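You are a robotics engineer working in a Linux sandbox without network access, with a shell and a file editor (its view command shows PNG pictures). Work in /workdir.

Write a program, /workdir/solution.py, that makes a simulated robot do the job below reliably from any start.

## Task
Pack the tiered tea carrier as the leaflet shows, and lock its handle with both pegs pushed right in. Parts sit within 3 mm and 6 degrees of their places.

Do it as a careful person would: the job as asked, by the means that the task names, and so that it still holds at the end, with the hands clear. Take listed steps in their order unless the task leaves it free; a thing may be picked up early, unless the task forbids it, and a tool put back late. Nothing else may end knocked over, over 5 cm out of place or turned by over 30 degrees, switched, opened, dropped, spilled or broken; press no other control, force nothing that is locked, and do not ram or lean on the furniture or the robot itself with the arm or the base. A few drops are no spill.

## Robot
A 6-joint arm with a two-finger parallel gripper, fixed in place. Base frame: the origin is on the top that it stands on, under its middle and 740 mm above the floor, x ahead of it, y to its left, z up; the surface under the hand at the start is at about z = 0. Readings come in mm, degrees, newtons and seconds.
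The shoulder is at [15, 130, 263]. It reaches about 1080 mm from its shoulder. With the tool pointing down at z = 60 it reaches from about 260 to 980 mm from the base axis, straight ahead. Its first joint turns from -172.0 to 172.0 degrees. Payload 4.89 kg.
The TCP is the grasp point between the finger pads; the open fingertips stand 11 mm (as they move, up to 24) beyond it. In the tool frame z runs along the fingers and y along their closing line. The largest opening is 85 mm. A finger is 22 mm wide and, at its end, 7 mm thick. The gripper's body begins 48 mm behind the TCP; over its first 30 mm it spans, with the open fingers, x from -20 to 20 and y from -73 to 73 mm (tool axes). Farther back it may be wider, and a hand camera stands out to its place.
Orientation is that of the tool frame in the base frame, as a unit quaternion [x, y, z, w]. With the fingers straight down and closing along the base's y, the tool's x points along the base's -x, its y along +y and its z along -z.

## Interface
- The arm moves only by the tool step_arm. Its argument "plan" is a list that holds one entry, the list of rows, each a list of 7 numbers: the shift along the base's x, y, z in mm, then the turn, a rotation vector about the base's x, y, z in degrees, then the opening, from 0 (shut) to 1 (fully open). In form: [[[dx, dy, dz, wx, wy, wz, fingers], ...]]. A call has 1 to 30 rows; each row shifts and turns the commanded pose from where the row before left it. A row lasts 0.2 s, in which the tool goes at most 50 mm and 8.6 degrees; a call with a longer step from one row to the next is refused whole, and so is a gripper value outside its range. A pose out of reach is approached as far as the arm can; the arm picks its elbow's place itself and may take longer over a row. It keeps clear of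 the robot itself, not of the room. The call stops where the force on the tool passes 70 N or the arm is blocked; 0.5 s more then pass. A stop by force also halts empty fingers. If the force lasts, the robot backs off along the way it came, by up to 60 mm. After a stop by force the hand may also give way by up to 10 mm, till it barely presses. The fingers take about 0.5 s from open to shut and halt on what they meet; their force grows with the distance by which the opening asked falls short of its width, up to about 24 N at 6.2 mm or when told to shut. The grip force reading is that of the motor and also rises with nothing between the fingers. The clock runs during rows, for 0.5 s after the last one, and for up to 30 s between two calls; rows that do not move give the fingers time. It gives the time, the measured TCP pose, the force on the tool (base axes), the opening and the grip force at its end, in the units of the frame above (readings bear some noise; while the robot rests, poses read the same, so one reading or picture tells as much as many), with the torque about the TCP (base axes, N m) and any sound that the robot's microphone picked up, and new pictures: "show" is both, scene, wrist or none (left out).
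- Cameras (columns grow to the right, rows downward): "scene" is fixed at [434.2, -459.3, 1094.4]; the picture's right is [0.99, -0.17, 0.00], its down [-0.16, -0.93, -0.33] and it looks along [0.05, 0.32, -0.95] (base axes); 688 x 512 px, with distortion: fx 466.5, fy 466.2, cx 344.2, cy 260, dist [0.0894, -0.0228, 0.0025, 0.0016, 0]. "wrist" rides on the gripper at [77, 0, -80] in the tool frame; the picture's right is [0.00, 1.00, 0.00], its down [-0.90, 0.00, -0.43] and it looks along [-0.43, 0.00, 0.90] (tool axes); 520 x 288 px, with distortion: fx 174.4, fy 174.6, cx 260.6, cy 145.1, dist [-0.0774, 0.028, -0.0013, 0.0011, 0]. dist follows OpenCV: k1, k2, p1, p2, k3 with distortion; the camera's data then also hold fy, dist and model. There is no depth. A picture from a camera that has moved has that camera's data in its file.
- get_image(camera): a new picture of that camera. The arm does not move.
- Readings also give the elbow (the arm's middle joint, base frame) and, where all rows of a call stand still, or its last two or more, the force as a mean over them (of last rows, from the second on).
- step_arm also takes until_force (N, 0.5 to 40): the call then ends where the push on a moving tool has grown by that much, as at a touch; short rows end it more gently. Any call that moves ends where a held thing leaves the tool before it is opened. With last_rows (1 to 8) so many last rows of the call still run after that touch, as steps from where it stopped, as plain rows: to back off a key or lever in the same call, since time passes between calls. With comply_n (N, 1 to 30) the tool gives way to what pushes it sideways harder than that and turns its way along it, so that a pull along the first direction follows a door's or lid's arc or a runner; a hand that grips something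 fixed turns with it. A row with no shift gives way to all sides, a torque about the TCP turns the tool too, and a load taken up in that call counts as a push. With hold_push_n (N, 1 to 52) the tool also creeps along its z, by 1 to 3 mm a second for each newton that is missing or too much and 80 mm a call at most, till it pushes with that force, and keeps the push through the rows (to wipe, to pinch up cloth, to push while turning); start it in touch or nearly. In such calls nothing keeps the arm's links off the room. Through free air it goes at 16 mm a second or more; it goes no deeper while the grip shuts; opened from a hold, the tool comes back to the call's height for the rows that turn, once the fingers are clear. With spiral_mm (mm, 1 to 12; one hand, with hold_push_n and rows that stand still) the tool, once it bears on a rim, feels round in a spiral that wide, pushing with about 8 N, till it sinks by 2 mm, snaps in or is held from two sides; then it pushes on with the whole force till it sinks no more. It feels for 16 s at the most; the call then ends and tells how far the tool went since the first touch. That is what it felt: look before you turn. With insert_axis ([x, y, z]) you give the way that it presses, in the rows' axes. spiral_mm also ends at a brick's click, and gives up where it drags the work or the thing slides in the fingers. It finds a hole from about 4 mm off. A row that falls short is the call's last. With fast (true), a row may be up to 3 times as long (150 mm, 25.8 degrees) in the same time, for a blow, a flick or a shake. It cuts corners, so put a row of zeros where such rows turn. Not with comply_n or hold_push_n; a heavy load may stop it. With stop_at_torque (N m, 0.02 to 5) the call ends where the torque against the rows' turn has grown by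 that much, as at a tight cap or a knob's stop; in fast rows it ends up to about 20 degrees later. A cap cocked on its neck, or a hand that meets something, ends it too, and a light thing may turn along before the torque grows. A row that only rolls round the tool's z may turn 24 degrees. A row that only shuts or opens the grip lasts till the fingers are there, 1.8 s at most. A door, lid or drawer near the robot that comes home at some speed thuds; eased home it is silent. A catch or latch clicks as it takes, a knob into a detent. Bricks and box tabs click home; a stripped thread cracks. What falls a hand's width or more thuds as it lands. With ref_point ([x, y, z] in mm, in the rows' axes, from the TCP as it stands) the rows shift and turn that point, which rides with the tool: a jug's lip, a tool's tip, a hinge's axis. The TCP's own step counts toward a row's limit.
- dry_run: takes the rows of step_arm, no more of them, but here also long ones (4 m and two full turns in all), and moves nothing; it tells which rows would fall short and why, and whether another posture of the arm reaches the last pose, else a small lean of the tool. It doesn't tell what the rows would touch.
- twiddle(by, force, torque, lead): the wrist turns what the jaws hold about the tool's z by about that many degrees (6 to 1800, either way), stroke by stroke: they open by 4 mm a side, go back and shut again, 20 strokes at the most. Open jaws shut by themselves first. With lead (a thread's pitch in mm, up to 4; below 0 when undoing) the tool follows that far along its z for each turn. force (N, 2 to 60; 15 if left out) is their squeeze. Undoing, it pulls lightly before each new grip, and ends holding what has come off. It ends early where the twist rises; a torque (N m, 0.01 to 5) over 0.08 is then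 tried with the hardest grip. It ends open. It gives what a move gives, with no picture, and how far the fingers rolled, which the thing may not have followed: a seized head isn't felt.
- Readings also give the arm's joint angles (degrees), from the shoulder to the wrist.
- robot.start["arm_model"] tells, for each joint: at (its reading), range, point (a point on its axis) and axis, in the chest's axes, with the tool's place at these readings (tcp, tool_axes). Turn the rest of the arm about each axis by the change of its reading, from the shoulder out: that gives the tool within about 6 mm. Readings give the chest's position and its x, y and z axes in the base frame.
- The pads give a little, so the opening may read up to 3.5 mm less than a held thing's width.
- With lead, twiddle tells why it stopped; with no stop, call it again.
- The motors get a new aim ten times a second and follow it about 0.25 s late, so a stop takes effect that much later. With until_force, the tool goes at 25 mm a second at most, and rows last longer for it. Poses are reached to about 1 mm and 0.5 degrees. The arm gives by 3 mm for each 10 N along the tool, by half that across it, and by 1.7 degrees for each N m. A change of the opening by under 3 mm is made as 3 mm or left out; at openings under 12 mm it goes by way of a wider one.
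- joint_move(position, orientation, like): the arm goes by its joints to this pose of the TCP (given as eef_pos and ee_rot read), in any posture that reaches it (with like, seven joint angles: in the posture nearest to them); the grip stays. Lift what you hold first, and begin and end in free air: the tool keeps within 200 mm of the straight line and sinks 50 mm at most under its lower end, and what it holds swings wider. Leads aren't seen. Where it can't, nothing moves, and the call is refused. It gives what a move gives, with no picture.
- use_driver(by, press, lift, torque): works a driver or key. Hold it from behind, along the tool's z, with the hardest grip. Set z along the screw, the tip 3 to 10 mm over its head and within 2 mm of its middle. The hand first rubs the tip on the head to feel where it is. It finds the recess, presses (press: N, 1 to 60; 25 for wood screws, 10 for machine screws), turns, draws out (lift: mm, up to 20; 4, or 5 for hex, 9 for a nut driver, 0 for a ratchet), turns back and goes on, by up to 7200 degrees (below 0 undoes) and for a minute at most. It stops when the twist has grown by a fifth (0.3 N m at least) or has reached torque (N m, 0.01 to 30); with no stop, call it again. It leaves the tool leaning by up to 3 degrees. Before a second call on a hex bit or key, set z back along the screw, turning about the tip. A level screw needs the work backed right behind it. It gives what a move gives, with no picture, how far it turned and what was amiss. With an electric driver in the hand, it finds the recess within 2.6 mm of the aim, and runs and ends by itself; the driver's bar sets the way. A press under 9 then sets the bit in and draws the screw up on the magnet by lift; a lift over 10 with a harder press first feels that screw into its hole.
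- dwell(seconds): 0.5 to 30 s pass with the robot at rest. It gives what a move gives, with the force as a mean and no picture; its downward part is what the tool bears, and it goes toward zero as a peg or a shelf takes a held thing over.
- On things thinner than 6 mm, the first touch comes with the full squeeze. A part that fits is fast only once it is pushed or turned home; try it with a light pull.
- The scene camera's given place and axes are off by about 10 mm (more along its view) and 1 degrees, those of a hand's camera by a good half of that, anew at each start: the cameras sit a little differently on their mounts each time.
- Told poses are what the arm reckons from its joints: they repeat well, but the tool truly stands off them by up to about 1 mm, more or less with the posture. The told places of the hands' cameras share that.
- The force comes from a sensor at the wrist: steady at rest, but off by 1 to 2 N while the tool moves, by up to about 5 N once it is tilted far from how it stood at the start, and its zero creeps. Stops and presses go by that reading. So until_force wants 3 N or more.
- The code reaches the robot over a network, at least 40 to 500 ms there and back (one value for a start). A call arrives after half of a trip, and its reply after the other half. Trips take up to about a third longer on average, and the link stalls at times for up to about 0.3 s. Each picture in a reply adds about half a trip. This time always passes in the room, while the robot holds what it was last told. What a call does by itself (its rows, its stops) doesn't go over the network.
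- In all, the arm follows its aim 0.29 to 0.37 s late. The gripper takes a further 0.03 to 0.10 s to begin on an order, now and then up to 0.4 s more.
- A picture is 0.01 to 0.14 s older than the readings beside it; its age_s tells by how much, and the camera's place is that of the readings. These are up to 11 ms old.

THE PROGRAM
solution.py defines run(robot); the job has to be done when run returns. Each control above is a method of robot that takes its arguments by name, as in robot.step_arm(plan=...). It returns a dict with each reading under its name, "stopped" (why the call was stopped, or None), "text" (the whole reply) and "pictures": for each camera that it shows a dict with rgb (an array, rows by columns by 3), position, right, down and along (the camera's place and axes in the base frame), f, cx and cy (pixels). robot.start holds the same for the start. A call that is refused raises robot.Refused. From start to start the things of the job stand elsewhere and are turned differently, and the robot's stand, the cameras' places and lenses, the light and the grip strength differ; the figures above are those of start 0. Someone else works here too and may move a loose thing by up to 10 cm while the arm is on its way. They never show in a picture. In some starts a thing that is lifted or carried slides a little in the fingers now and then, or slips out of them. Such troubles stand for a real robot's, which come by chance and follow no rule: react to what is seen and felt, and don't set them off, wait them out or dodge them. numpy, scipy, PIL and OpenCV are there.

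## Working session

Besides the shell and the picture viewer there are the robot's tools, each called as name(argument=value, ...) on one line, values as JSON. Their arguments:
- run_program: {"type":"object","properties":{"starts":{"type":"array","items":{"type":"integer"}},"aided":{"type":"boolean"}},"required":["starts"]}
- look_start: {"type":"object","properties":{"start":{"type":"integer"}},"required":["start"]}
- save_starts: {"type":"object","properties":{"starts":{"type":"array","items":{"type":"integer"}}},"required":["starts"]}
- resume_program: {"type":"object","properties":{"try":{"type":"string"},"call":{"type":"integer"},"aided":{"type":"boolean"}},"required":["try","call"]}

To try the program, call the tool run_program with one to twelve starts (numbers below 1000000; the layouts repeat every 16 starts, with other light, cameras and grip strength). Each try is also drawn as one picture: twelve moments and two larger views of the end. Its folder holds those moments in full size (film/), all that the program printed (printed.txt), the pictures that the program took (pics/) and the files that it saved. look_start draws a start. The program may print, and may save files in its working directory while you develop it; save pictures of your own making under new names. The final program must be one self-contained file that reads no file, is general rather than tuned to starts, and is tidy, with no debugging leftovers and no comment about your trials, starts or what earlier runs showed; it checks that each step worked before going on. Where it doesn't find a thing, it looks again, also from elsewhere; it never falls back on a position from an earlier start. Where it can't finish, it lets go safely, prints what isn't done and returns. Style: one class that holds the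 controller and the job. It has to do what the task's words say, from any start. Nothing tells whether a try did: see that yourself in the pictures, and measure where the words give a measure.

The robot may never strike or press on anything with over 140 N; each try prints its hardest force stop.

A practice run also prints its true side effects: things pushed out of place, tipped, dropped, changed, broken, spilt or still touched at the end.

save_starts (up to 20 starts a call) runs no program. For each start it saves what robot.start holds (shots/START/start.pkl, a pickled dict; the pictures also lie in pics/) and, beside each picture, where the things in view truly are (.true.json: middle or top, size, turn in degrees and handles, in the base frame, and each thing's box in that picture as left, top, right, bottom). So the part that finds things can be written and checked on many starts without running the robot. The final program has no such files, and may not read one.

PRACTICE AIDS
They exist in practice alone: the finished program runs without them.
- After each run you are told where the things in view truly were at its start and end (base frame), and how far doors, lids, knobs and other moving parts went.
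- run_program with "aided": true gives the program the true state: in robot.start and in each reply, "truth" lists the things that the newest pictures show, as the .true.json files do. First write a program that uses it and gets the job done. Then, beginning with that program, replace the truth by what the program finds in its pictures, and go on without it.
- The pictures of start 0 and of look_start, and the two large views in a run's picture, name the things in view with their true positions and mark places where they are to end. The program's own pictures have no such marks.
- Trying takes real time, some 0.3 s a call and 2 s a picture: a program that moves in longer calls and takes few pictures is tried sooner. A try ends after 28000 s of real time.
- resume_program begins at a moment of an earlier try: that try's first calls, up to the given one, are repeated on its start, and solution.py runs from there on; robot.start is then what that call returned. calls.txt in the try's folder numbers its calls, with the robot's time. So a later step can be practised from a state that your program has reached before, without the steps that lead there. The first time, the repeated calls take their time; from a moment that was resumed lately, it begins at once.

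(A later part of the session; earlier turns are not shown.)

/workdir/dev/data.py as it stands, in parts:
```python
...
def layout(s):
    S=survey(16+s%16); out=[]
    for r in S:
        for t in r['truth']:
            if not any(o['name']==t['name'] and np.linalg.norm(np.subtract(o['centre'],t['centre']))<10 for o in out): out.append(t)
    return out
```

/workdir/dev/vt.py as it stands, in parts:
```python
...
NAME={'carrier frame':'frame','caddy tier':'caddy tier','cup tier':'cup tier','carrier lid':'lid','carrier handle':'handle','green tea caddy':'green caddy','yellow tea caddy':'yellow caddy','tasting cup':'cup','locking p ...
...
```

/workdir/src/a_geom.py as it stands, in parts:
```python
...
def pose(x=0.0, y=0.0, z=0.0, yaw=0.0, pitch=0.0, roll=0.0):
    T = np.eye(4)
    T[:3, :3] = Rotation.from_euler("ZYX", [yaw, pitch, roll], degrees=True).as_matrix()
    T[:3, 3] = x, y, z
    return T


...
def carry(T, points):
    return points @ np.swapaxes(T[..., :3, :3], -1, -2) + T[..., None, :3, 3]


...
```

```bash
cd /workdir; ls -la . src dev runs; cat src/a_geom.py src/b_shapes.py
```

```text
.:
total 44
drwxr-xr-x  9 agent agent 4096 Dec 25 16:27 .
drwxr-xr-x 22 root  root  4096 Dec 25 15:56 ..
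drwxr-xr-x  2 agent agent 4096 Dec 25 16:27 dev
drwxr-xr-x  2 agent agent 4096 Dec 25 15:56 pics
drwxr-xr-x 21 agent agent 4096 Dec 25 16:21 runs
drwxr-xr-x 34 agent agent 4096 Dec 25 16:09 shots
-rw-r--r--  1 agent agent 3497 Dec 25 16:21 solution.py
drwxr-xr-x  2 agent agent 4096 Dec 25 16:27 src
drwxr-xr-x  3 agent agent 4096 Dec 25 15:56 start0
drwxr-xr-x  2 agent agent 4096 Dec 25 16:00 v

dev:
total 104
drwxr-xr-x 2 agent agent 4096 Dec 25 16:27 .
drwxr-xr-x 9 agent agent 4096 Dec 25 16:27 ..
-rw-r--r-- 1 agent agent 1758 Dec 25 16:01 base.py
-rw-r--r-- 1 agent agent  516 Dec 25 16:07 crop.py
-rw-r--r-- 1 agent agent  389 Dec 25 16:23 data.py
-rw-r--r-- 1 agent agent 1177 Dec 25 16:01 ex1.py
-rw-r--r-- 1 agent agent 2761 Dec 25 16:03 ex2.py
-rw-r--r-- 1 agent agent  845 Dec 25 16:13 ex3.py
-rw-r--r-- 1 agent agent 1423 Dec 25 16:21 ex4.py
-rw-r--r-- 1 agent agent 1425 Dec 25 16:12 fit1.pkl
-rw-r--r-- 1 agent agent 2393 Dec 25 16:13 fit2.pkl
-rw-r--r-- 1 agent agent 4319 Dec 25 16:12 fitdim.py
-rw-r--r-- 1 agent agent 2074 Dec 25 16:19 kin.py
-rw-r--r-- 1 agent agent 5352 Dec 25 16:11 models.py
-rw-r--r-- 1 agent agent  802 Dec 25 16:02 mont.py
-rw-r--r-- 1 agent agent  843 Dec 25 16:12 t1.py
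-rw-r--r-- 1 agent agent  735 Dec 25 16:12 t2.py
-rw-r--r-- 1 agent agent  643 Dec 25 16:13 t3.py
-rw-r--r-- 1 agent agent 1138 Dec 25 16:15 t4.py
-rw-r--r-- 1 agent agent 1494 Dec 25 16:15 t5.py
-rw-r--r-- 1 agent agent 1671 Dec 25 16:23 t6.py
-rw-r--r-- 1 agent agent  958 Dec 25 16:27 t7.py
-rw-r--r-- 1 agent agent  676 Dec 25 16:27 t8.py
-rw-r--r-- 1 agent agent 1540 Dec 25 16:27 vt.py

runs:
total 84
drwxr-xr-x 21 agent agent 4096 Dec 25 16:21 .
drwxr-xr-x  9 agent agent 4096 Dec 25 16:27 ..
drwxr-xr-x  4 agent agent 4096 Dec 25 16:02 002_start0
drwxr-xr-x  4 agent agent 4096 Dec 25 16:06 003_start0
drwxr-xr-x  4 agent agent 4096 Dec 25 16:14 005_start13
drwxr-xr-x  4 agent agent 4096 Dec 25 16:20 006_start16
drwxr-xr-x  4 agent agent 4096 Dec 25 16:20 006_start17
drwxr-xr-x  4 agent agent 4096 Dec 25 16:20 006_start18
drwxr-xr-x  4 agent agent 4096 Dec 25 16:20 006_start19
drwxr-xr-x  4 agent agent 4096 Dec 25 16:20 006_start20
drwxr-xr-x  4 agent agent 4096 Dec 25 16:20 006_start21
drwxr-xr-x  4 agent agent 4096 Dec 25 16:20 006_start22
drwxr-xr-x  4 agent agent 4096 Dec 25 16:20 006_start23
drwxr-xr-x  4 agent agent 4096 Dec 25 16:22 007_start24
drwxr-xr-x  4 agent agent 4096 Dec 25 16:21 007_start25
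drwxr-xr-x  4 agent agent 4096 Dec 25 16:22 007_start26
drwxr-xr-x  4 agent agent 4096 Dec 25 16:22 007_start27
drwxr-xr-x  4 agent agent 4096 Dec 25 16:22 007_start28
drwxr-xr-x  4 agent agent 4096 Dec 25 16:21 007_start29
drwxr-xr-x  4 agent agent 4096 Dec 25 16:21 007_start30
drwxr-xr-x  4 agent agent 4096 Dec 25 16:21 007_start31

src:
total 32
drwxr-xr-x 2 agent agent  4096 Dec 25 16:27 .
drwxr-xr-x 9 agent agent  4096 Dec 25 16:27 ..
-rw-r--r-- 1 agent agent  1783 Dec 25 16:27 a_geom.py
-rw-r--r-- 1 agent agent  6840 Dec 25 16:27 b_shapes.py
-rw-r--r-- 1 agent agent 12043 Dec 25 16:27 c_vision.py
"""Pack the tiered tea carrier and lock its handle with both pegs.

Lengths are in mm and angles in degrees. A pose is a 4 x 4 matrix in the base frame. A part's
own frame has its origin in the middle of its underside and its x along its length.
"""
import itertools
from types import SimpleNamespace

import cv2
import numpy as np
from scipy.spatial.transform import Rotation


# ---------------------------------------------------------------- poses

def pose(x=0.0, y=0.0, z=0.0, yaw=0.0, pitch=0.0, roll=0.0):
    T = np.eye(4)
    T[:3, :3] = Rotation.from_euler("ZYX", [yaw, pitch, roll], degrees=True).as_matrix()
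    T[:3, 3] = x, y, z
    return T


def twist(step):
    """The pose of a small step: a shift, then a rotation vector in radians."""
    T = np.eye(4)
    T[:3, :3] = Rotation.from_rotvec(step[3:]).as_matrix()
    T[:3, 3] = step[:3]
    return T


def untwist(T):
    return np.r_[T[:3, 3], Rotation.from_matrix(T[:3, :3]).as_rotvec()]


def inv(T):
    return np.linalg.inv(T)


def carry(T, points):
    return points @ np.swapaxes(T[..., :3, :3], -1, -2) + T[..., None, :3, 3]


def wrap(angle, period=360.0):
    return (angle + period / 2) % period - period / 2


def yaw_of(T):
    return np.degrees(np.arctan2(T[1, 0], T[0, 0]))


def tilt_of(T):
    return np.degrees(np.arccos(np.clip(T[2, 2], -1, 1)))


def gap(A, B):
    """The level distance between two poses."""
    return np.linalg.norm(A[:2, 3] - B[:2, 3])


def ring(radius, count, z=0.0, x=0.0):
    a = (np.arange(count) + 0.5) * 2 * np.pi / count
    return np.c_[x + radius * np.cos(a), radius * np.sin(a), np.full(count, z)]


def lattice(xs, ys, zs):
    return np.array(list(itertools.product(xs, ys, zs)), float)


def corners(box):
    return lattice(box[0:2], box[2:4], box[4:6])


# ---------------------------------------------------------------- the parts' shapes
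# A box is (x0, x1, y0, y1, z0, z1). An edge sample is a row of 13 numbers: its place, its
# direction, the normals of the two faces that meet there, and 1 if they meet in a crease.

def both_ends(*boxes):
    return [b for x0, x1, *rest in boxes for b in ((x0, x1, *rest), (-x1, -x0, *rest))]


def rim_boxes(a, b, inner_a, inner_b, z0, z1):
    return both_ends((inner_a, a, -b, b, z0, z1)) + [(-a, a, inner_b, b, z0, z1), (-a, a, -b, -inner_b, z0, z1)]


def box_edges(boxes, spacing):
    """Samples of the outward edges of a body that is made of boxes."""
    rows, eye, solid = [], np.eye(3), np.array(boxes, float).reshape(-1, 3, 2)
    for box, axis, i, j in itertools.product(solid, range(3), (0, 1), (0, 1)):
        u, v = (axis + 1) % 3, (axis + 2) % 3
        length = box[axis, 1] - box[axis, 0]
        count = max(1, round(length / spacing))
        for k in range(count):
            place = eye[axis] * (box[axis, 0] + length * (k + 0.5) / count) + eye[u] * box[u, i] + eye[v] * box[v, j]
            rows.append([*place, *eye[axis], *eye[u] * (2 * i - 1), *eye[v] * (2 * j - 1), 1])
    edges = np.unique(np.array(rows), axis=0)
    for a, b in ((1, 1), (1, -1), (-1, 1)):
        probe = (edges[:, :3] + 0.2 * (a * edges[:, 6:9] + b * edges[:, 9:12]))[:, None]
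        edges = edges[~((probe > solid[..., 0]) & (probe < solid[..., 1])).all(2).any(1)]
    return edges


def circle_edge(radius, z, count, x=0.0, up=1, outward=1):
    out = ring(1, count)
    face = np.tile([0, 0, up], (count, 1))
    return np.c_[ring(radius, count, z, x), np.cross(face, out), face, outward * out, np.ones(count)]


def side_edges(radius, z, flare=0.0, count=48):
    """Samples round a turned wall; only those on the outline show."""
    out = ring(1, count)
    facets = [carry(pose(yaw=turn * 180 / count), out) - [0, 0, flare] for turn in (-1, 1)]
    return np.c_[ring(radius, count, z), out * flare + [0, 0, 1], *facets, np.zeros(count)]


def round_boxes(radius, z0, z1):
    return [(-radius * a, radius * a, -radius * b, radius * b, z0, z1) for a, b in ((0.92, 0.38), (0.7, 0.7), (0.38, 0.92))]


def box_halo(x0, x1, b, top, margin, spacing=20):
    """Rows (x, y, height, outward x, outward y) of places just beside an oblong."""
    xs = np.linspace(x0, x1, int((x1 - x0) / spacing) + 4)[1:-1]
    ys = np.linspace(-b, b, int(2 * b / spacing) + 4)[1:-1]
    return np.array([(x, s * (b + margin), top, 0, s) for x in xs for s in (-1, 1)]
                    + [(x + s * margin, y, top, s, 0) for y in ys for x, s in ((x0, -1), (x1, 1))], float)


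def round_halo(radius, top):
    return np.c_[ring(radius, 16, top), ring(1, 16)[:, :2]]


def make_shape(boxes, edges, skin, halo, period, cell, colours):
    """skin: (colour, points) that show from above; period: the turn that leaves the part the same;
    cell: the step of a search for it; colours: what its middle may look like."""
    return SimpleNamespace(boxes=np.array(boxes, float), edges=np.vstack(edges), skin=skin, halo=halo,
                           period=period, cell=cell, colours=colours)


def tier_shape(pockets, radius, ribs):
    boxes = rim_boxes(80, 55, 74, 49, 5, 51) + [(-80, 80, -55, 55, 5, 14)]
    edges = [box_edges(boxes, 7)] + [circle_edge(radius, 14, 20, x, outward=-1) for x in pockets]
    rim = np.vstack([lattice(range(-60, 61, 20), (-52, 52), [51]), lattice((-77, 77), range(-40, 41, 20), [51])])
    skin = [("red", rim), ("red", np.vstack([ring(radius / 2, 5, 10, x) for x in pockets])),
            ("gold", np.vstack([lattice(ribs, (-14, 0, 14), [14]), lattice((-30, 0, 30), (-29, 29), [14])]))]
    return make_shape(boxes + [(-73, 73, -48, 48, 0, 5)], edges, skin, box_halo(-80, 80, 55, 51, 7), 180, 6, ("red", "gold"))


def frame_shape():
    boxes = rim_boxes(97, 63, 74, 49, 0, 18) + [(-97, 97, -63, 63, 0, 13)]
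    boxes += both_ends((82.3, 91.7, -17.8, 17.8, 0, 139), (82.3, 91.7, -10, 10, 0, 166.5))
    skin = [("dark", lattice(range(-90, 91, 30), (-56, -20, 20, 56), [18])),
            ("dark", lattice((-87, 87), (-6, 6), (60, 100, 135, 155)))]
    return make_shape(boxes, [box_edges(boxes, 7)], skin, box_halo(-97, 97, 63, 18, 8), 180, 7, ("dark",))


def lid_shape():
    boxes = [(-80, 80, -55, 55, 5, 13)]
    edges = [box_edges(boxes, 6), circle_edge(9, 31, 14)]
    skin = [("red", lattice((-75, -55, -35, 35, 55, 75), (-50, -28, 0, 28, 50), [13])), ("red", lattice([0], (-34, 34), [13]))]
    boxes += [(-73, 73, -48, 48, 0, 5)] + round_boxes(9, 13, 31)
    return make_shape(boxes, edges, skin, box_halo(-80, 80, 55, 13, 7), 180, 6, ("red", "yellow"))


def handle_shape():
    boxes = [(-81.2, 81.2, -18, 18, 0, 12), (-114, 114, 11, 18, 0, 12), (-114, 114, -18, -11, 0, 12), (-62.5, 62.5, -7.3, 7.3, 38, 51.6)]
    boxes += both_ends((92.8, 114, -18, 18, 0, 12), (48.5, 59.5, -7, 7, 12, 38))
    skin = [("dark", lattice((-108, -72, -40, -15, 15, 40, 72, 108), (-12, 12), [12])), ("dark", lattice(range(-56, 57, 28), [0], [48]))]
    return make_shape(boxes, [box_edges(boxes, 5)], skin, box_halo(-114, 114, 18, 12, 7), 180, 5, ("dark",))


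def peg_shape():
    """The origin is under the head's middle and the shank points along x."""
    boxes = [(-8.6, 8.6, -7.6, 7.6, 0.4, 19.6), (8.6, 29, -4, 4, 1, 8)]
    tip = [(33.7, y, z, 0, 1, 0, 1, 0, 0, 0, 0, s, 1) for y in (-1.2, 0, 1.2) for z, s in ((2.6, -1), (6.4, 1))]
    edges = box_edges(boxes, 2.5)
    skin = [("tan", lattice((-4, 4), (-4, 4), [17])), ("tan", lattice((14, 19, 24, 29), [0], [6]))]
    head, shank = box_halo(-9, 9, 8, 20, 5, 9), box_halo(9, 34, 4, 8, 5, 9)
    halo = np.vstack([head[head[:, 3] < 1], shank[shank[:, 3] > -1]])
    return make_shape(boxes + [(29, 34, -2, 2, 2.5, 6.5)], [edges[edges[:, 0] < 28.9], tip], skin, halo, 360, 3, ("tan",))


def caddy_shape(colour):
    edges = [circle_edge(23.7, 33, 40), circle_edge(23.3, 0.5, 24, up=-1)] + [side_edges(23.7, z) for z in (6, 13, 20, 27)]
    skin = [(colour, np.vstack([ring(19, 10, 33), ring(8, 4, 33)]))]
    return make_shape(round_boxes(23.5, 0, 33), edges, skin, round_halo(29, 33), 0, 4, (colour,))


def cup_shape():
    edges = [circle_edge(20, 32.5, 40)] + [side_edges(r, z, 0.1) for r, z in ((18, 14), (18.7, 20), (19.3, 26))]
    skin = [("white", np.vstack([ring(17.5, 10, 33), ring(8, 4, 33)]))]
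    return make_shape(round_boxes(18.5, 12, 32) + round_boxes(15, 0, 12), edges, skin, round_halo(25, 33), 0, 3, ("white",))


SHAPES = {
    "frame": frame_shape(),
    "caddy tier": tier_shape((-34, 34), 25, (-5, 0, 5)),
    "cup tier": tier_shape((-47, 0, 47), 18.7, (-23.5, 23.5)),
    "lid": lid_shape(),
    "handle": handle_shape(),
    "green caddy": caddy_shape("green"),
    "yellow caddy": caddy_shape("yellow"),
    "cup": cup_shape(),
    "peg": peg_shape(),
}
```

```bash
cd /workdir; cat src/c_vision.py; cat dev/kin.py
```

```text
# ---------------------------------------------------------------- pictures

CAMERA_MOUNT = pose(76.84, 0, -80) @ pose(pitch=-25.43) @ pose(yaw=90)

# Ranges of log(red / green), log(blue / green) and log(brightness), less those of the table top.
COLOURS = {
    "table": ((-0.06, 0.055), (-0.075, 0.09), (-1.5, 0.7)),
    "dark": ((0.03, 0.5), (-0.5, 0.0), (-9, -0.3)),
    "white": ((0.045, 0.24), (-0.3, -0.045), (-1.0, 0.9)),
    "paper": ((0.08, 0.3), (-0.4, -0.09), (-0.5, 0.9)),
    "red": ((0.52, 9), (-1.0, 0.2), (-9, 9)),
    "tan": ((0.17, 0.6), (-0.9, -0.22), (-1.4, 0.7)),
    "gold": ((0.17, 0.48), (-1.0, -0.38), (-1.3, 0.7)),
    "yellow": ((0.17, 0.62), (-9, -0.42), (-1.4, 0.9)),
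    "green": ((-9, 0.0), (-9, -0.16), (-2.0, 0.7)),
}


def fingertip(opening):
    """How far the fingertips stand beyond the TCP."""
    return 24 - 13 * (opening / 85) ** 2


def make_view(picture, camera):
    """A picture without distortion, with its camera's pose and the pixels that count."""
    K = np.array([[picture["f"], 0, picture["cx"]], [0, picture.get("fy", picture["f"]), picture["cy"]], [0, 0, 1.0]])
    height, width = picture["rgb"].shape[:2]
    u, v = cv2.initUndistortRectifyMap(K, np.array(picture.get("dist", [0] * 5), float), None, K, (width, height), cv2.CV_32FC1)
    rgb = cv2.remap(picture["rgb"].astype(np.float32), u, v, cv2.INTER_CUBIC, borderMode=cv2.BORDER_REPLICATE)
    rgb = cv2.GaussianBlur(rgb.clip(0, 255), (0, 0), 0.6)
    valid = ((u > 1) & (u < width - 2) & (v > 1) & (v < height - 2)).astype(np.uint8)
    valid[[0, -1]] = valid[:, [0, -1]] = 0
    log = np.log(rgb + 8)
    tone = np.dstack([log[..., 0] - log[..., 1], log[..., 2] - log[..., 1], log.mean(2)])
    return SimpleNamespace(K=K, rgb=rgb, tone=tone, valid=valid, camera=camera, tool=None, table=None, maps={})


def project(view, points):
    """Pixels and depths of points in the base frame."""
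    q = (points - view.camera[:3, 3].astype(points.dtype)) @ (view.camera[:3, :3] @ view.K.T).astype(points.dtype)
    return np.where(q[..., 2:] > 10, q[..., :2] / np.maximum(q[..., 2:], 10), -1), q[..., 2]


def pixels(view, uv):
    height, width = view.valid.shape
    return (uv[..., 1] + 0.5).clip(0, height - 1).astype(np.intp), (uv[..., 0] + 0.5).clip(0, width - 1).astype(np.intp)


def mask_hand(view, opening, margin):
    h, tip = opening / 2, fingertip(opening)
    pieces = [corners((-11, 11, h, h + 7, tip - 38, tip)), corners((-9, 9, h, h + 14, tip - 38, tip - 4)),
              np.array([(x, y, z) for x in (-15, 15) for y, z in ((h, tip - 37), (h + 30, tip - 37), (max(66, h + 34), -75), (h * 0.4, -70))]),
              corners((-20, 20, 0, 37, -80, -56))]
    hand = np.zeros_like(view.valid)
    for piece, side in itertools.product(pieces, (-1, 1)):
        uv = project(view, carry(view.tool, piece * [1, side, 1]))[0]
        cv2.fillConvexPoly(hand, cv2.convexHull(uv.round().astype(np.int32)), 1)
    view.valid[cv2.dilate(hand, cv2.getStructuringElement(cv2.MORPH_ELLIPSE, (2 * margin + 1,) * 2)) > 0] = 0


def table_tone(view):
    """The table top is the bluest of the large bright areas."""
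    tone = view.tone[view.valid > 0][::5]
    tone = tone[tone[:, 2] > np.percentile(tone[:, 2], 90) - 0.9]
    blue = tone[:, 1] - tone[:, 0]
    low, high = np.percentile(blue, [70, 90])
    return np.median(tone[(blue >= low) & (blue <= high)], axis=0)


def colour_map(view, colour):
    """How well each pixel fits a colour, from 0 to 1."""
    if colour not in view.maps:
        fit = np.ones(view.valid.shape, np.float32)
        for channel, ((low, high), soft) in enumerate(zip(COLOURS[colour], (0.05, 0.06, 0.4))):
            value = view.tone[..., channel] - view.table[channel]
            fit = np.minimum(fit, np.minimum(value - low, high - value) / soft + 0.5)
        view.maps[colour] = fit.clip(0, 1) * view.valid
    return view.maps[colour]


def blocked(points, eye, boxes, margin):
    """Which points are hidden from the eye by boxes that are grown by a margin."""
    ray = (eye - points)[:, None] + 1e-9
    a, b = (boxes[:, 0::2] - margin - points[:, None]) / ray, (boxes[:, 1::2] + margin - points[:, None]) / ray
    return (np.minimum(a, b).max(2).clip(0) < np.maximum(a, b).min(2).clip(None, 1)).any(1)


# ---------------------------------------------------------------- finding a part by its colours

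def colour_score(shape, view, places, yaw):
    """How much the picture looks like the part at each of these places, from 0 to 1."""
    turn = pose(yaw=yaw)[:3, :3].T.astype(np.float32)
    places = places.astype(np.float32)[:, None]
    total, seen, own = 0, 0, np.maximum.reduce([colour_map(view, colour) for colour, _ in shape.skin])
    for colour, points in shape.skin:
        at = pixels(view, project(view, places + points.astype(np.float32) @ turn)[0])
        total = total + colour_map(view, colour)[at].sum(1) / (view.valid[at].sum(1) + 0.5)
        seen = seen + view.valid[at].mean(1) / len(shape.skin)
    beside = places + shape.halo[:, :3].astype(np.float32) @ turn
    near_side = ((view.camera[:2, 3] - beside[..., :2]) * (shape.halo[:, 3:] @ turn[:2, :2])).sum(2) > 0
    beside[..., 2] = np.where(near_side, places[..., 2], beside[..., 2])
    at = pixels(view, project(view, beside)[0])
    apart = (0.5 * (view.valid[at] - own[at]) + 0.5 * colour_map(view, "table")[at]).sum(1) / (view.valid[at].sum(1) + 0.5)
    return total / len(shape.skin) * apart * (seen / 0.7).clip(0, 1)


def search(shape, view, centre, radius, count):
    """The best few distinct poses of a part that stands within a radius of a centre."""
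    steps = np.arange(-(radius // shape.cell), radius // shape.cell + 1) * shape.cell
    places = np.stack(np.meshgrid(steps, steps, [0]), -1).reshape(-1, 3)
    places = (places[np.linalg.norm(places, axis=1) <= radius] + centre).astype(np.float32)
    middle = np.array([0, 0, shape.skin[-1][1][0, 2]], np.float32)
    at = pixels(view, project(view, places + middle)[0])
    places = places[np.maximum.reduce([colour_map(view, colour)[at] for colour in shape.colours]) > (0.3 if radius > 50 else -1)]
    size = np.linalg.norm(shape.halo[:, :2], axis=1).max()
    at = pixels(view, project(view, places[:, None] + ring(size + 12, 12, 10).astype(np.float32))[0])
    places = places[colour_map(view, "table")[at].sum(1) >= 0.33 * view.valid[at].sum(1)]
    if not len(places):
        return []
    yaws = np.arange(0, max(shape.period, 1), min(20, 700 / size))
    scores = np.array([colour_score(shape, view, places, yaw) for yaw in yaws])
    best, found = scores.max(0), []
    while len(found) < count and best.max() > 0.3:
        i = best.argmax()
        near = places[i] + lattice(*[np.linspace(-1, 1, 5) * shape.cell] * 2, [0])
        turns = yaws[scores[:, i].argmax()] + np.linspace(-1, 1, 7 if shape.period else 1) * min(20, 700 / size)
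        fine = np.array([colour_score(shape, view, near, yaw) for yaw in turns])
        weight = np.exp((fine - fine.max()) / 0.02)
        found.append(pose(*weight.sum(0) @ near / weight.sum(), weight.sum(1) @ turns / weight.sum()))
        best[np.linalg.norm(places - places[i], axis=1) < max(30, 0.5 * size)] = 0
    return found


# ---------------------------------------------------------------- fitting a part's edges

def match_edges(shape, T, view, reach, screens=()):
    """Look, up to reach pixels aside, for the picture's edge at each edge sample that is in view."""
    eye = carry(inv(T), view.camera[None, :3, 3])[0]
    edges = shape.edges
    sight = eye - edges[:, :3]
    front = np.c_[(edges[:, 6:9] * sight).sum(1), (edges[:, 9:12] * sight).sum(1)] > 0
    outline = front[:, 0] != front[:, 1]
    points = carry(T, edges[:, :3])
    uv, depth = project(view, points)
    along = project(view, points + edges[:, 3:6] @ T[:3, :3].T)[0] - uv
    length = np.linalg.norm(along, axis=1)
    keep = (outline | (front[:, 0] & (edges[:, 12] > 0))) & (view.valid[pixels(view, uv)] > 0)
    keep &= length > 0.3 * view.K[0, 0] / np.maximum(depth, 10)
    keep[keep] = ~blocked(edges[keep, :3], eye, shape.boxes, -0.45)
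    for boxes, S in screens:
        into = inv(S)
        keep[keep] = ~blocked(carry(into, points[keep]), carry(into, view.camera[None, :3, 3])[0], boxes, 0.7)
    edges, uv, outline, along = edges[keep], uv[keep], outline[keep], along[keep] / length[keep, None]
    normal = np.c_[along[:, 1], -along[:, 0]]

    apart = uv[None] - uv[:, None]
    rival = (np.abs(normal @ normal.T) > 0.9) & (np.abs((apart * normal[:, None]).sum(2)) < 2.6)
    rival &= (np.abs((apart * along[:, None]).sum(2)) < 5) & (outline[None] >= outline[:, None])
    rival &= np.linalg.norm(np.cross(edges[None, :, :3] - edges[:, None, :3], edges[:, None, 3:6]), axis=2) > 2.5
    keep = ~rival.any(1)
    edges, uv, outline, along, normal = edges[keep], uv[keep], outline[keep], along[keep], normal[keep]
    if not len(uv):
        return None

    offsets = np.arange(-reach - 1, reach + 1.01, 0.25)
    profile = 0
    for aside in (-1, 0, 1):
        grid = (uv[:, None] + offsets[:, None] * normal[:, None] + aside * along[:, None]).astype(np.float32)
        profile = profile + cv2.remap(view.rgb, grid[..., 0], grid[..., 1], cv2.INTER_CUBIC, borderMode=cv2.BORDER_REPLICATE)
    slope = np.linalg.norm(profile[:, 4:] - profile[:, :-4], axis=2) * 40 / np.exp(view.table[2])
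    inner, offsets = slope[:, 2:-2], offsets[4:-4]
    merit = ((inner >= slope[:, 1:-3]) & (inner > slope[:, 3:-1])) * inner.clip(0, 50) * np.exp(-(offsets / reach) ** 2)
    i, rows = merit.argmax(1), np.arange(len(uv))
    before, peak, after = slope[rows, i], slope[rows, i + 2], slope[rows, i + 4]
    offset = offsets[i] + 0.5 * np.clip(0.5 * (before - after) / np.minimum(before - 2 * peak + after, -1e-6), -1, 1)
    hit = (merit.max(1) > 0) & (peak > 7)
    weight = hit * (peak / 30).clip(0, 1) * np.where(outline, 1, 0.6)
    return SimpleNamespace(points=edges[:, :3], pixel=uv + offset[:, None] * normal, normal=normal, weight=weight,
                           outline=outline, close=hit & (np.abs(offset) < 0.9))


def edge_rows(match, T, view, scale):
    """Weighted misfits in pixels, and how they change with a step of the part and of the camera."""
    points = carry(T, match.points)
    uv, depth = project(view, points)
    misfit = ((uv - match.pixel) * match.normal).sum(1)
    pull = np.c_[match.normal, -(match.normal * uv).sum(1)] @ view.K / depth.clip(10)[:, None]
    on_part = pull @ view.camera[:3, :3].T @ T[:3, :3]
    weight = (match.weight / np.sqrt(1 + (misfit / scale) ** 2))[:, None]
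    return (weight[:, 0] * misfit, weight * np.c_[on_part, np.cross(match.points, on_part)],
            -weight * np.c_[pull, np.cross(carry(inv(view.camera), points), pull)])


ON_TABLE = (30, 30, 0.01, 0.01, 0.01, 20)


def fit_edges(shape, T, views, spread=ON_TABLE, reach=3.0, screens=(), pivot=np.eye(4)):
    """Refine a pose. spread: how far it may be off along and about the axes of pivot, which is in the
    part's frame. Gives the pose, the share of the outline that fits and the number of its samples."""
    prior = np.diag(0.7 / np.r_[spread[:3], np.radians(spread[3:])])
    R = pivot[:3, :3]
    basis = np.block([[R, np.cross(pivot[:3, 3], R.T).T], [np.zeros((3, 3)), R]])
    start, step, matches = T, np.zeros(6), []
    for span in (reach, reach, (reach + 1.5) / 2, 1.75, 1.5, 1.5):
        matches = [(m, view) for view in views if (m := match_edges(shape, T, view, span, screens))]
        for _ in range(3 * bool(matches)):
            rows = [edge_rows(m, T, view, span / 4) for m, view in matches]
            A = np.vstack([r[1] @ basis for r in rows] + [prior])
            step = step - np.linalg.lstsq(A, np.concatenate([r[0] for r in rows] + [prior @ step]), rcond=None)[0]
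            T = start @ pivot @ twist(step) @ inv(pivot)
    count = sum(m.outline.sum() for m, _ in matches)
    share = sum(m.close[m.outline].sum() for m, _ in matches) / (count + 2)
    return SimpleNamespace(T=T, share=share, count=count, matches=matches)

import numpy as np
from scipy.spatial.transform import Rotation

SHOULDER = np.array([60.0, 0.0, 263.0])
UPPER_ARM, FOREARM, SIDE_STEP, WRIST, HAND = 425.0, 392.0, 134.0, 100.0, 242.0
DOWN = np.diag([1.0, -1.0, -1.0, 1.0])


def pose(x=0.0, y=0.0, z=0.0, yaw=0.0, pitch=0.0, roll=0.0):
    T = np.eye(4)
    T[:3, :3] = Rotation.from_euler("ZYX", [yaw, pitch, roll], degrees=True).as_matrix()
    T[:3, 3] = x, y, z
    return T


def hand_pose(x, y, z, yaw, lean=0.0):
    return pose(x, y, z, yaw, lean) @ DOWN


def wrap(a, period=360.0):
    return (a + period / 2) % period - period / 2


def cylindrical(T):
    x, y, z = T[:3, 3]
    angles = Rotation.from_matrix((T @ DOWN)[:3, :3]).as_euler("ZYX", degrees=True)
    return np.array([np.degrees(np.arctan2(y, x - SHOULDER[0])), np.hypot(x - SHOULDER[0], y), z, *angles])


def from_cylindrical(c):
    c = np.atleast_2d(c)
    T = np.tile(np.eye(4), (len(c), 1, 1))
    T[:, :3, :3] = Rotation.from_euler("ZYX", c[:, 3:], degrees=True).as_matrix()
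    T[:, :3, 3] = np.c_[SHOULDER[0] + c[:, 1] * np.cos(np.radians(c[:, 0])), c[:, 1] * np.sin(np.radians(c[:, 0])), c[:, 2]]
    return T @ DOWN


def solve_arm(T):
    x, z = T[:, :3, 0], T[:, :3, 2]
    w = T[:, :3, 3] - HAND * z - SHOULDER
    span = np.hypot(w[:, 0], w[:, 1])
    q1 = np.arctan2(w[:, 1], w[:, 0]) - np.arcsin(np.minimum(SIDE_STEP / span, 1))
    out = np.c_[np.cos(q1), np.sin(q1), 0 * q1]
    side = np.c_[-np.sin(q1), np.cos(q1), 0 * q1]
    q5 = np.arccos(np.clip((z * side).sum(1), -1, 1))
    link = np.cross(z, side) / np.maximum(np.sin(q5), 1e-6)[:, None]
    w1 = w - WRIST * link
    reach, rise = (w1 * out).sum(1), w1[:, 2]
    q3 = np.arccos(np.clip((reach ** 2 + rise ** 2 - UPPER_ARM ** 2 - FOREARM ** 2) / (2 * UPPER_ARM * FOREARM), -1, 1))
    q2 = np.arctan2(reach, rise) - np.arctan2(FOREARM * np.sin(q3), UPPER_ARM + FOREARM * np.cos(q3))
    q4 = q2 + q3 + np.arctan2(link[:, 2], (link * out).sum(1))
    q6 = np.arctan2((np.cross(x, link) * z).sum(1), -(link * x).sum(1))
    return np.degrees(np.c_[q1, q2, q3, q4, q5, q6])
```

```bash
cd /workdir; cat dev/vt.py dev/data.py dev/t7.py dev/t8.py dev/ex4.py
```

```text
import sys,time,pickle
sys.path.insert(0,'/workdir/dev')
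for f in ('a_geom','b_shapes','c_vision'): exec(open(f'/workdir/src/{f}.py').read())
from data import *
NAME={'carrier frame':'frame','caddy tier':'caddy tier','cup tier':'cup tier','carrier lid':'lid','carrier handle':'handle','green tea caddy':'green caddy','yellow tea caddy':'yellow caddy','tasting cup':'cup','locking peg':'peg','tea carrier leaflet':'leaflet'}
def truepose(t):
    T=pose(*t['centre'][:2],0,t['yaw'])
    return T@pose(yaw=180)@pose(-12.7) if 'peg' in t['name'] else T
def told(p):
    T=np.eye(4); T[:3,:3]=Rotation.from_matrix(np.stack([p['right'],p['down'],p['along']],1)).as_matrix(); T[:3,3]=p['position']; return T
def wrist(r,corr=np.eye(4),margin=9):
    p=r['pictures']['wrist']; tool=told(p)@inv(CAMERA_MOUNT); tool[:3,3]=r['eef_pos']
    v=make_view(p,tool@CAMERA_MOUNT@corr); v.tool=tool; mask_hand(v,r['opening'],margin); v.table=table_tone(v); return v
def scene(r):
    p=r['pictures']['scene']; v=make_view(p,told(p)); v.table=table_tone(v); return v
def draw(v,items,scale=2,gamma=0.7):
    im=(255*(v.rgb[...,::-1]/255.)**gamma).astype(np.uint8); im[v.valid==0,0]=120
    im=cv2.resize(im,None,fx=scale,fy=scale,interpolation=cv2.INTER_CUBIC)
    for k,T in items:
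        m=match_edges(SHAPES[k],T,v,1.5)
        if m is None: continue
        for u,c in zip(project(v,carry(T,m.points))[0],m.close): cv2.circle(im,tuple((((u+.5)*scale-.5)*8).round().astype(int).tolist()),8,(255,255,0) if c else (255,0,255),-1,cv2.LINE_AA,3)
    return im
import pickle,glob,json,numpy as np
def survey(s):
    f=glob.glob(f'/workdir/runs/00[67]_start{s}/shots.pkl')[0]
    return pickle.load(open(f,'rb'))
def layout(s):
    S=survey(16+s%16); out=[]
    for r in S:
        for t in r['truth']:
            if not any(o['name']==t['name'] and np.linalg.norm(np.subtract(o['centre'],t['centre']))<10 for o in out): out.append(t)
    return out
from vt import *
import collections
res=collections.defaultdict(list); tm=collections.Counter()
for s in map(int,sys.argv[1:]):
    S=survey(s); L=layout(s)
    V=[scene(S[0])]+[wrist(r) for r in S[1:]]
    for k,sh in SHAPES.items():
        tr=[truepose(t) for t in L if NAME[t['name']]==k]
        for vi,v in enumerate(V):
            t0=time.time()
            H=search(sh,v,np.array([60,0,0]),1080,len(tr)+2); tm['s'+k]+=time.time()-t0; t0=time.time()
            for T in H:
                f=fit_edges(sh,T,[v]); cs=colour_score(sh,v,f.T[None,:3,3],yaw_of(f.T))[0]
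                j=int(np.argmin([gap(f.T,t) for t in tr])); e=gap(f.T,tr[j]); a=abs(wrap(yaw_of(f.T)-yaw_of(tr[j]),sh.period)) if sh.period else 0
                res[k].append((s,vi,j,e,a,cs,f.share,f.count,*f.T[:2,3]))
            tm['f'+k]+=time.time()-t0
pickle.dump(dict(res),open(f'/tmp/res{sys.argv[1]}.pkl','wb')); print({k:round(v/len(sys.argv[1:]),1) for k,v in tm.items()})
import pickle,numpy as np
R=[pickle.load(open(f'/tmp/res{s}.pkl','rb')) for s in (16,24)]
for k in R[0]:
    r=np.array(R[0][k]+R[1][k]); ok=(r[:,3]<np.where(r[:,1]==0,45,20))&(r[:,4]<20); q=r[:,5]*r[:,6]
    best={}
    for x,o,qq in zip(r,ok,q):
        if o and x[1]>0: best[(x[0],x[2])]=max(best.get((x[0],x[2]),0),qq)
    w=ok&(r[:,1]>0)
    print(k,'true',ok.sum(),'q pct',np.percentile(q[ok],[10,50]).round(2),'found',len(best),'worst best',np.sort(list(best.values()))[:4].round(2),'err',np.percentile(r[w,3],[50,95]).round(1),np.percentile(r[w,4],[50,95]).round(1),'false',(~ok).sum())
    for x in r[~ok][np.argsort(-q[~ok])[:3]]: print('     ',x.round(2).tolist())

import pickle
def run(robot):
    last=robot.start; shots=[dict(last)]
    T=np.eye(4); T[:3,:3]=Rotation.from_quat(last['ee_rot']).as_matrix(); T[:3,3]=last['eef_pos']
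    sc=last['pictures']['scene']; c=sc['position']-sc['along']*sc['position'][2]/sc['along'][2]
    az=np.degrees(np.arctan2(c[1],c[0]-60))
    cur=cylindrical(T); cur[3]=cur[0]+wrap(cur[3]-cur[0]-180+10)+180-10
    for i,(da,r,z,rel,lean) in enumerate([(-35,480,380,180,-10),(0,500,380,180,-10),(35,460,380,180,-10),(45,400,340,90,-10),(5,400,340,45,-10),(-40,400,340,20,-10)]):
        g=np.array([az+da,r,z,az+da+rel,lean,0])
        keys=[cur,g] if i else [cur,np.r_[cur[:2],380,cur[3:]],g]
        rows=[]
        for a,b in zip(keys,keys[1:]):
            d=np.abs(b-a); n=int(max(np.hypot(np.hypot(np.radians(d[0])*max(a[1],b[1]),d[1]),d[2])/45,np.linalg.norm(d[3:])/8))+1
            for P in from_cylindrical(np.linspace(a,b,n+1)[1:]):
                rows.append([*map(float,P[:3,3]-T[:3,3]),*map(float,Rotation.from_matrix(P[:3,:3]@T[:3,:3].T).as_rotvec(degrees=True)),1.0]); T=P
        rows.append([0,0,0,0,0,0,1.0])
        while rows:
            last=robot.step_arm(plan=[rows[:30]],**({'show':'both' if i in(0,3) else 'wrist'} if len(rows)<=30 else {})); rows=rows[30:]
        if np.linalg.norm(T[:3,3]-last["eef_pos"])>3: print(last["text"][:300])
        shots.append(dict(last)); cur=g
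    pickle.dump(shots,open('shots.pkl','wb'))
```

View /workdir/start0/pics/000_scene.png

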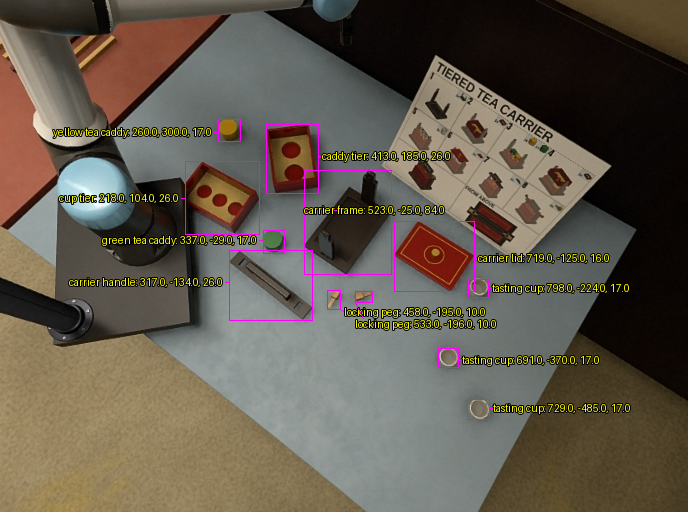

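```bash
cd /workdir/dev; cat > lay.py <<'E'
from vt import *
ims=[]
for s in range(16):
    L=layout(s); im=np.full((440,400,3),255,np.uint8)
    def P(p): return (int(200-p[1]*0.2),int(230-(p[0]-60)*0.2+ -0))
    def poly(T,b,c): cv2.polylines(im,[np.array([P(p) for p in carry(T,np.array([[b[0],b[2],0],[b[1],b[2],0],[b[1],b[3],0],[b[0],b[3],0]],float))])],True,c,1,cv2.LINE_AA)
    poly(np.eye(4),(-130,150,-216,135),(128,128,128)); cv2.circle(im,P((-90,-160)),8,(0,0,0),-1)
    cv2.circle(im,P((60,0)),int(291*.2),(200,200,200)); cv2.circle(im,P((60,0)),int(927*.2),(200,200,200))
    for t in L:
        k=NAME[t['name']]; T=pose(*t['centre'][:2],0,t['yaw']); sz=t['size']
        c={'frame':(0,0,0),'caddy tier':(0,0,255),'cup tier':(255,0,255),'lid':(0,100,255),'handle':(90,60,0),'green caddy':(0,160,0),'yellow caddy':(0,200,200),'cup':(255,100,0),'peg':(0,80,140),'leaflet':(150,150,0)}[k]
        if 'caddy' in k and 'tier' not in k or k=='cup': cv2.circle(im,P(t['centre']),int(sz[0]*.1),c,-1)
        else: poly(T,(-sz[0]/2,sz[0]/2,-sz[1]/2,sz[1]/2),c)
    cv2.putText(im,str(s),(5,20),0,0.7,(0,0,0),2); ims.append(im[20:440])
    cv2.putText(ims[-1],str(s),(5,20),0,0.7,(0,0,0),2)
    fr=[t for t in L if 'frame' in t['name']][0]; print(s,fr['centre'],fr['yaw'],round(np.hypot(fr['centre'][0]-60,fr['centre'][1])),len(L))
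cv2.imwrite('/workdir/v/lay.png',np.vstack([np.hstack(ims[i:i+4]) for i in range(0,16,4)]))
E
python3 lay.py; ls /workdir/v | head -50
```

```text
0 [523.0, -25.0, 84.0] 46.0 464 12
1 [527.0, 391.0, 84.0] 30.0 609 12
2 [526.0, -50.0, 84.0] 37.0 469 12
3 [483.0, 305.0, 84.0] 133.0 521 12
4 [543.0, 62.0, 84.0] 145.0 487 12
5 [587.0, -134.0, 84.0] 56.0 544 12
6 [473.0, 367.0, 84.0] 83.0 553 12
7 [454.0, -368.0, 84.0] -161.0 539 12
8 [497.0, 329.0, 84.0] -140.0 547 13
9 [701.0, -173.0, 84.0] -54.0 664 13
10 [657.0, 384.0, 84.0] 85.0 710 12
11 [378.0, 370.0, 84.0] 98.0 488 12
12 [428.0, -41.0, 84.0] -26.0 370 12
13 [467.0, -342.0, 84.0] -95.0 532 13
14 [514.0, 9.0, 84.0] -160.0 454 12
15 [434.0, 298.0, 84.0] -34.0 478 13
a.png
b.png
lay.png
leaf0.png
sc0.png
sc1.png
sc2.png
sc3.png
```

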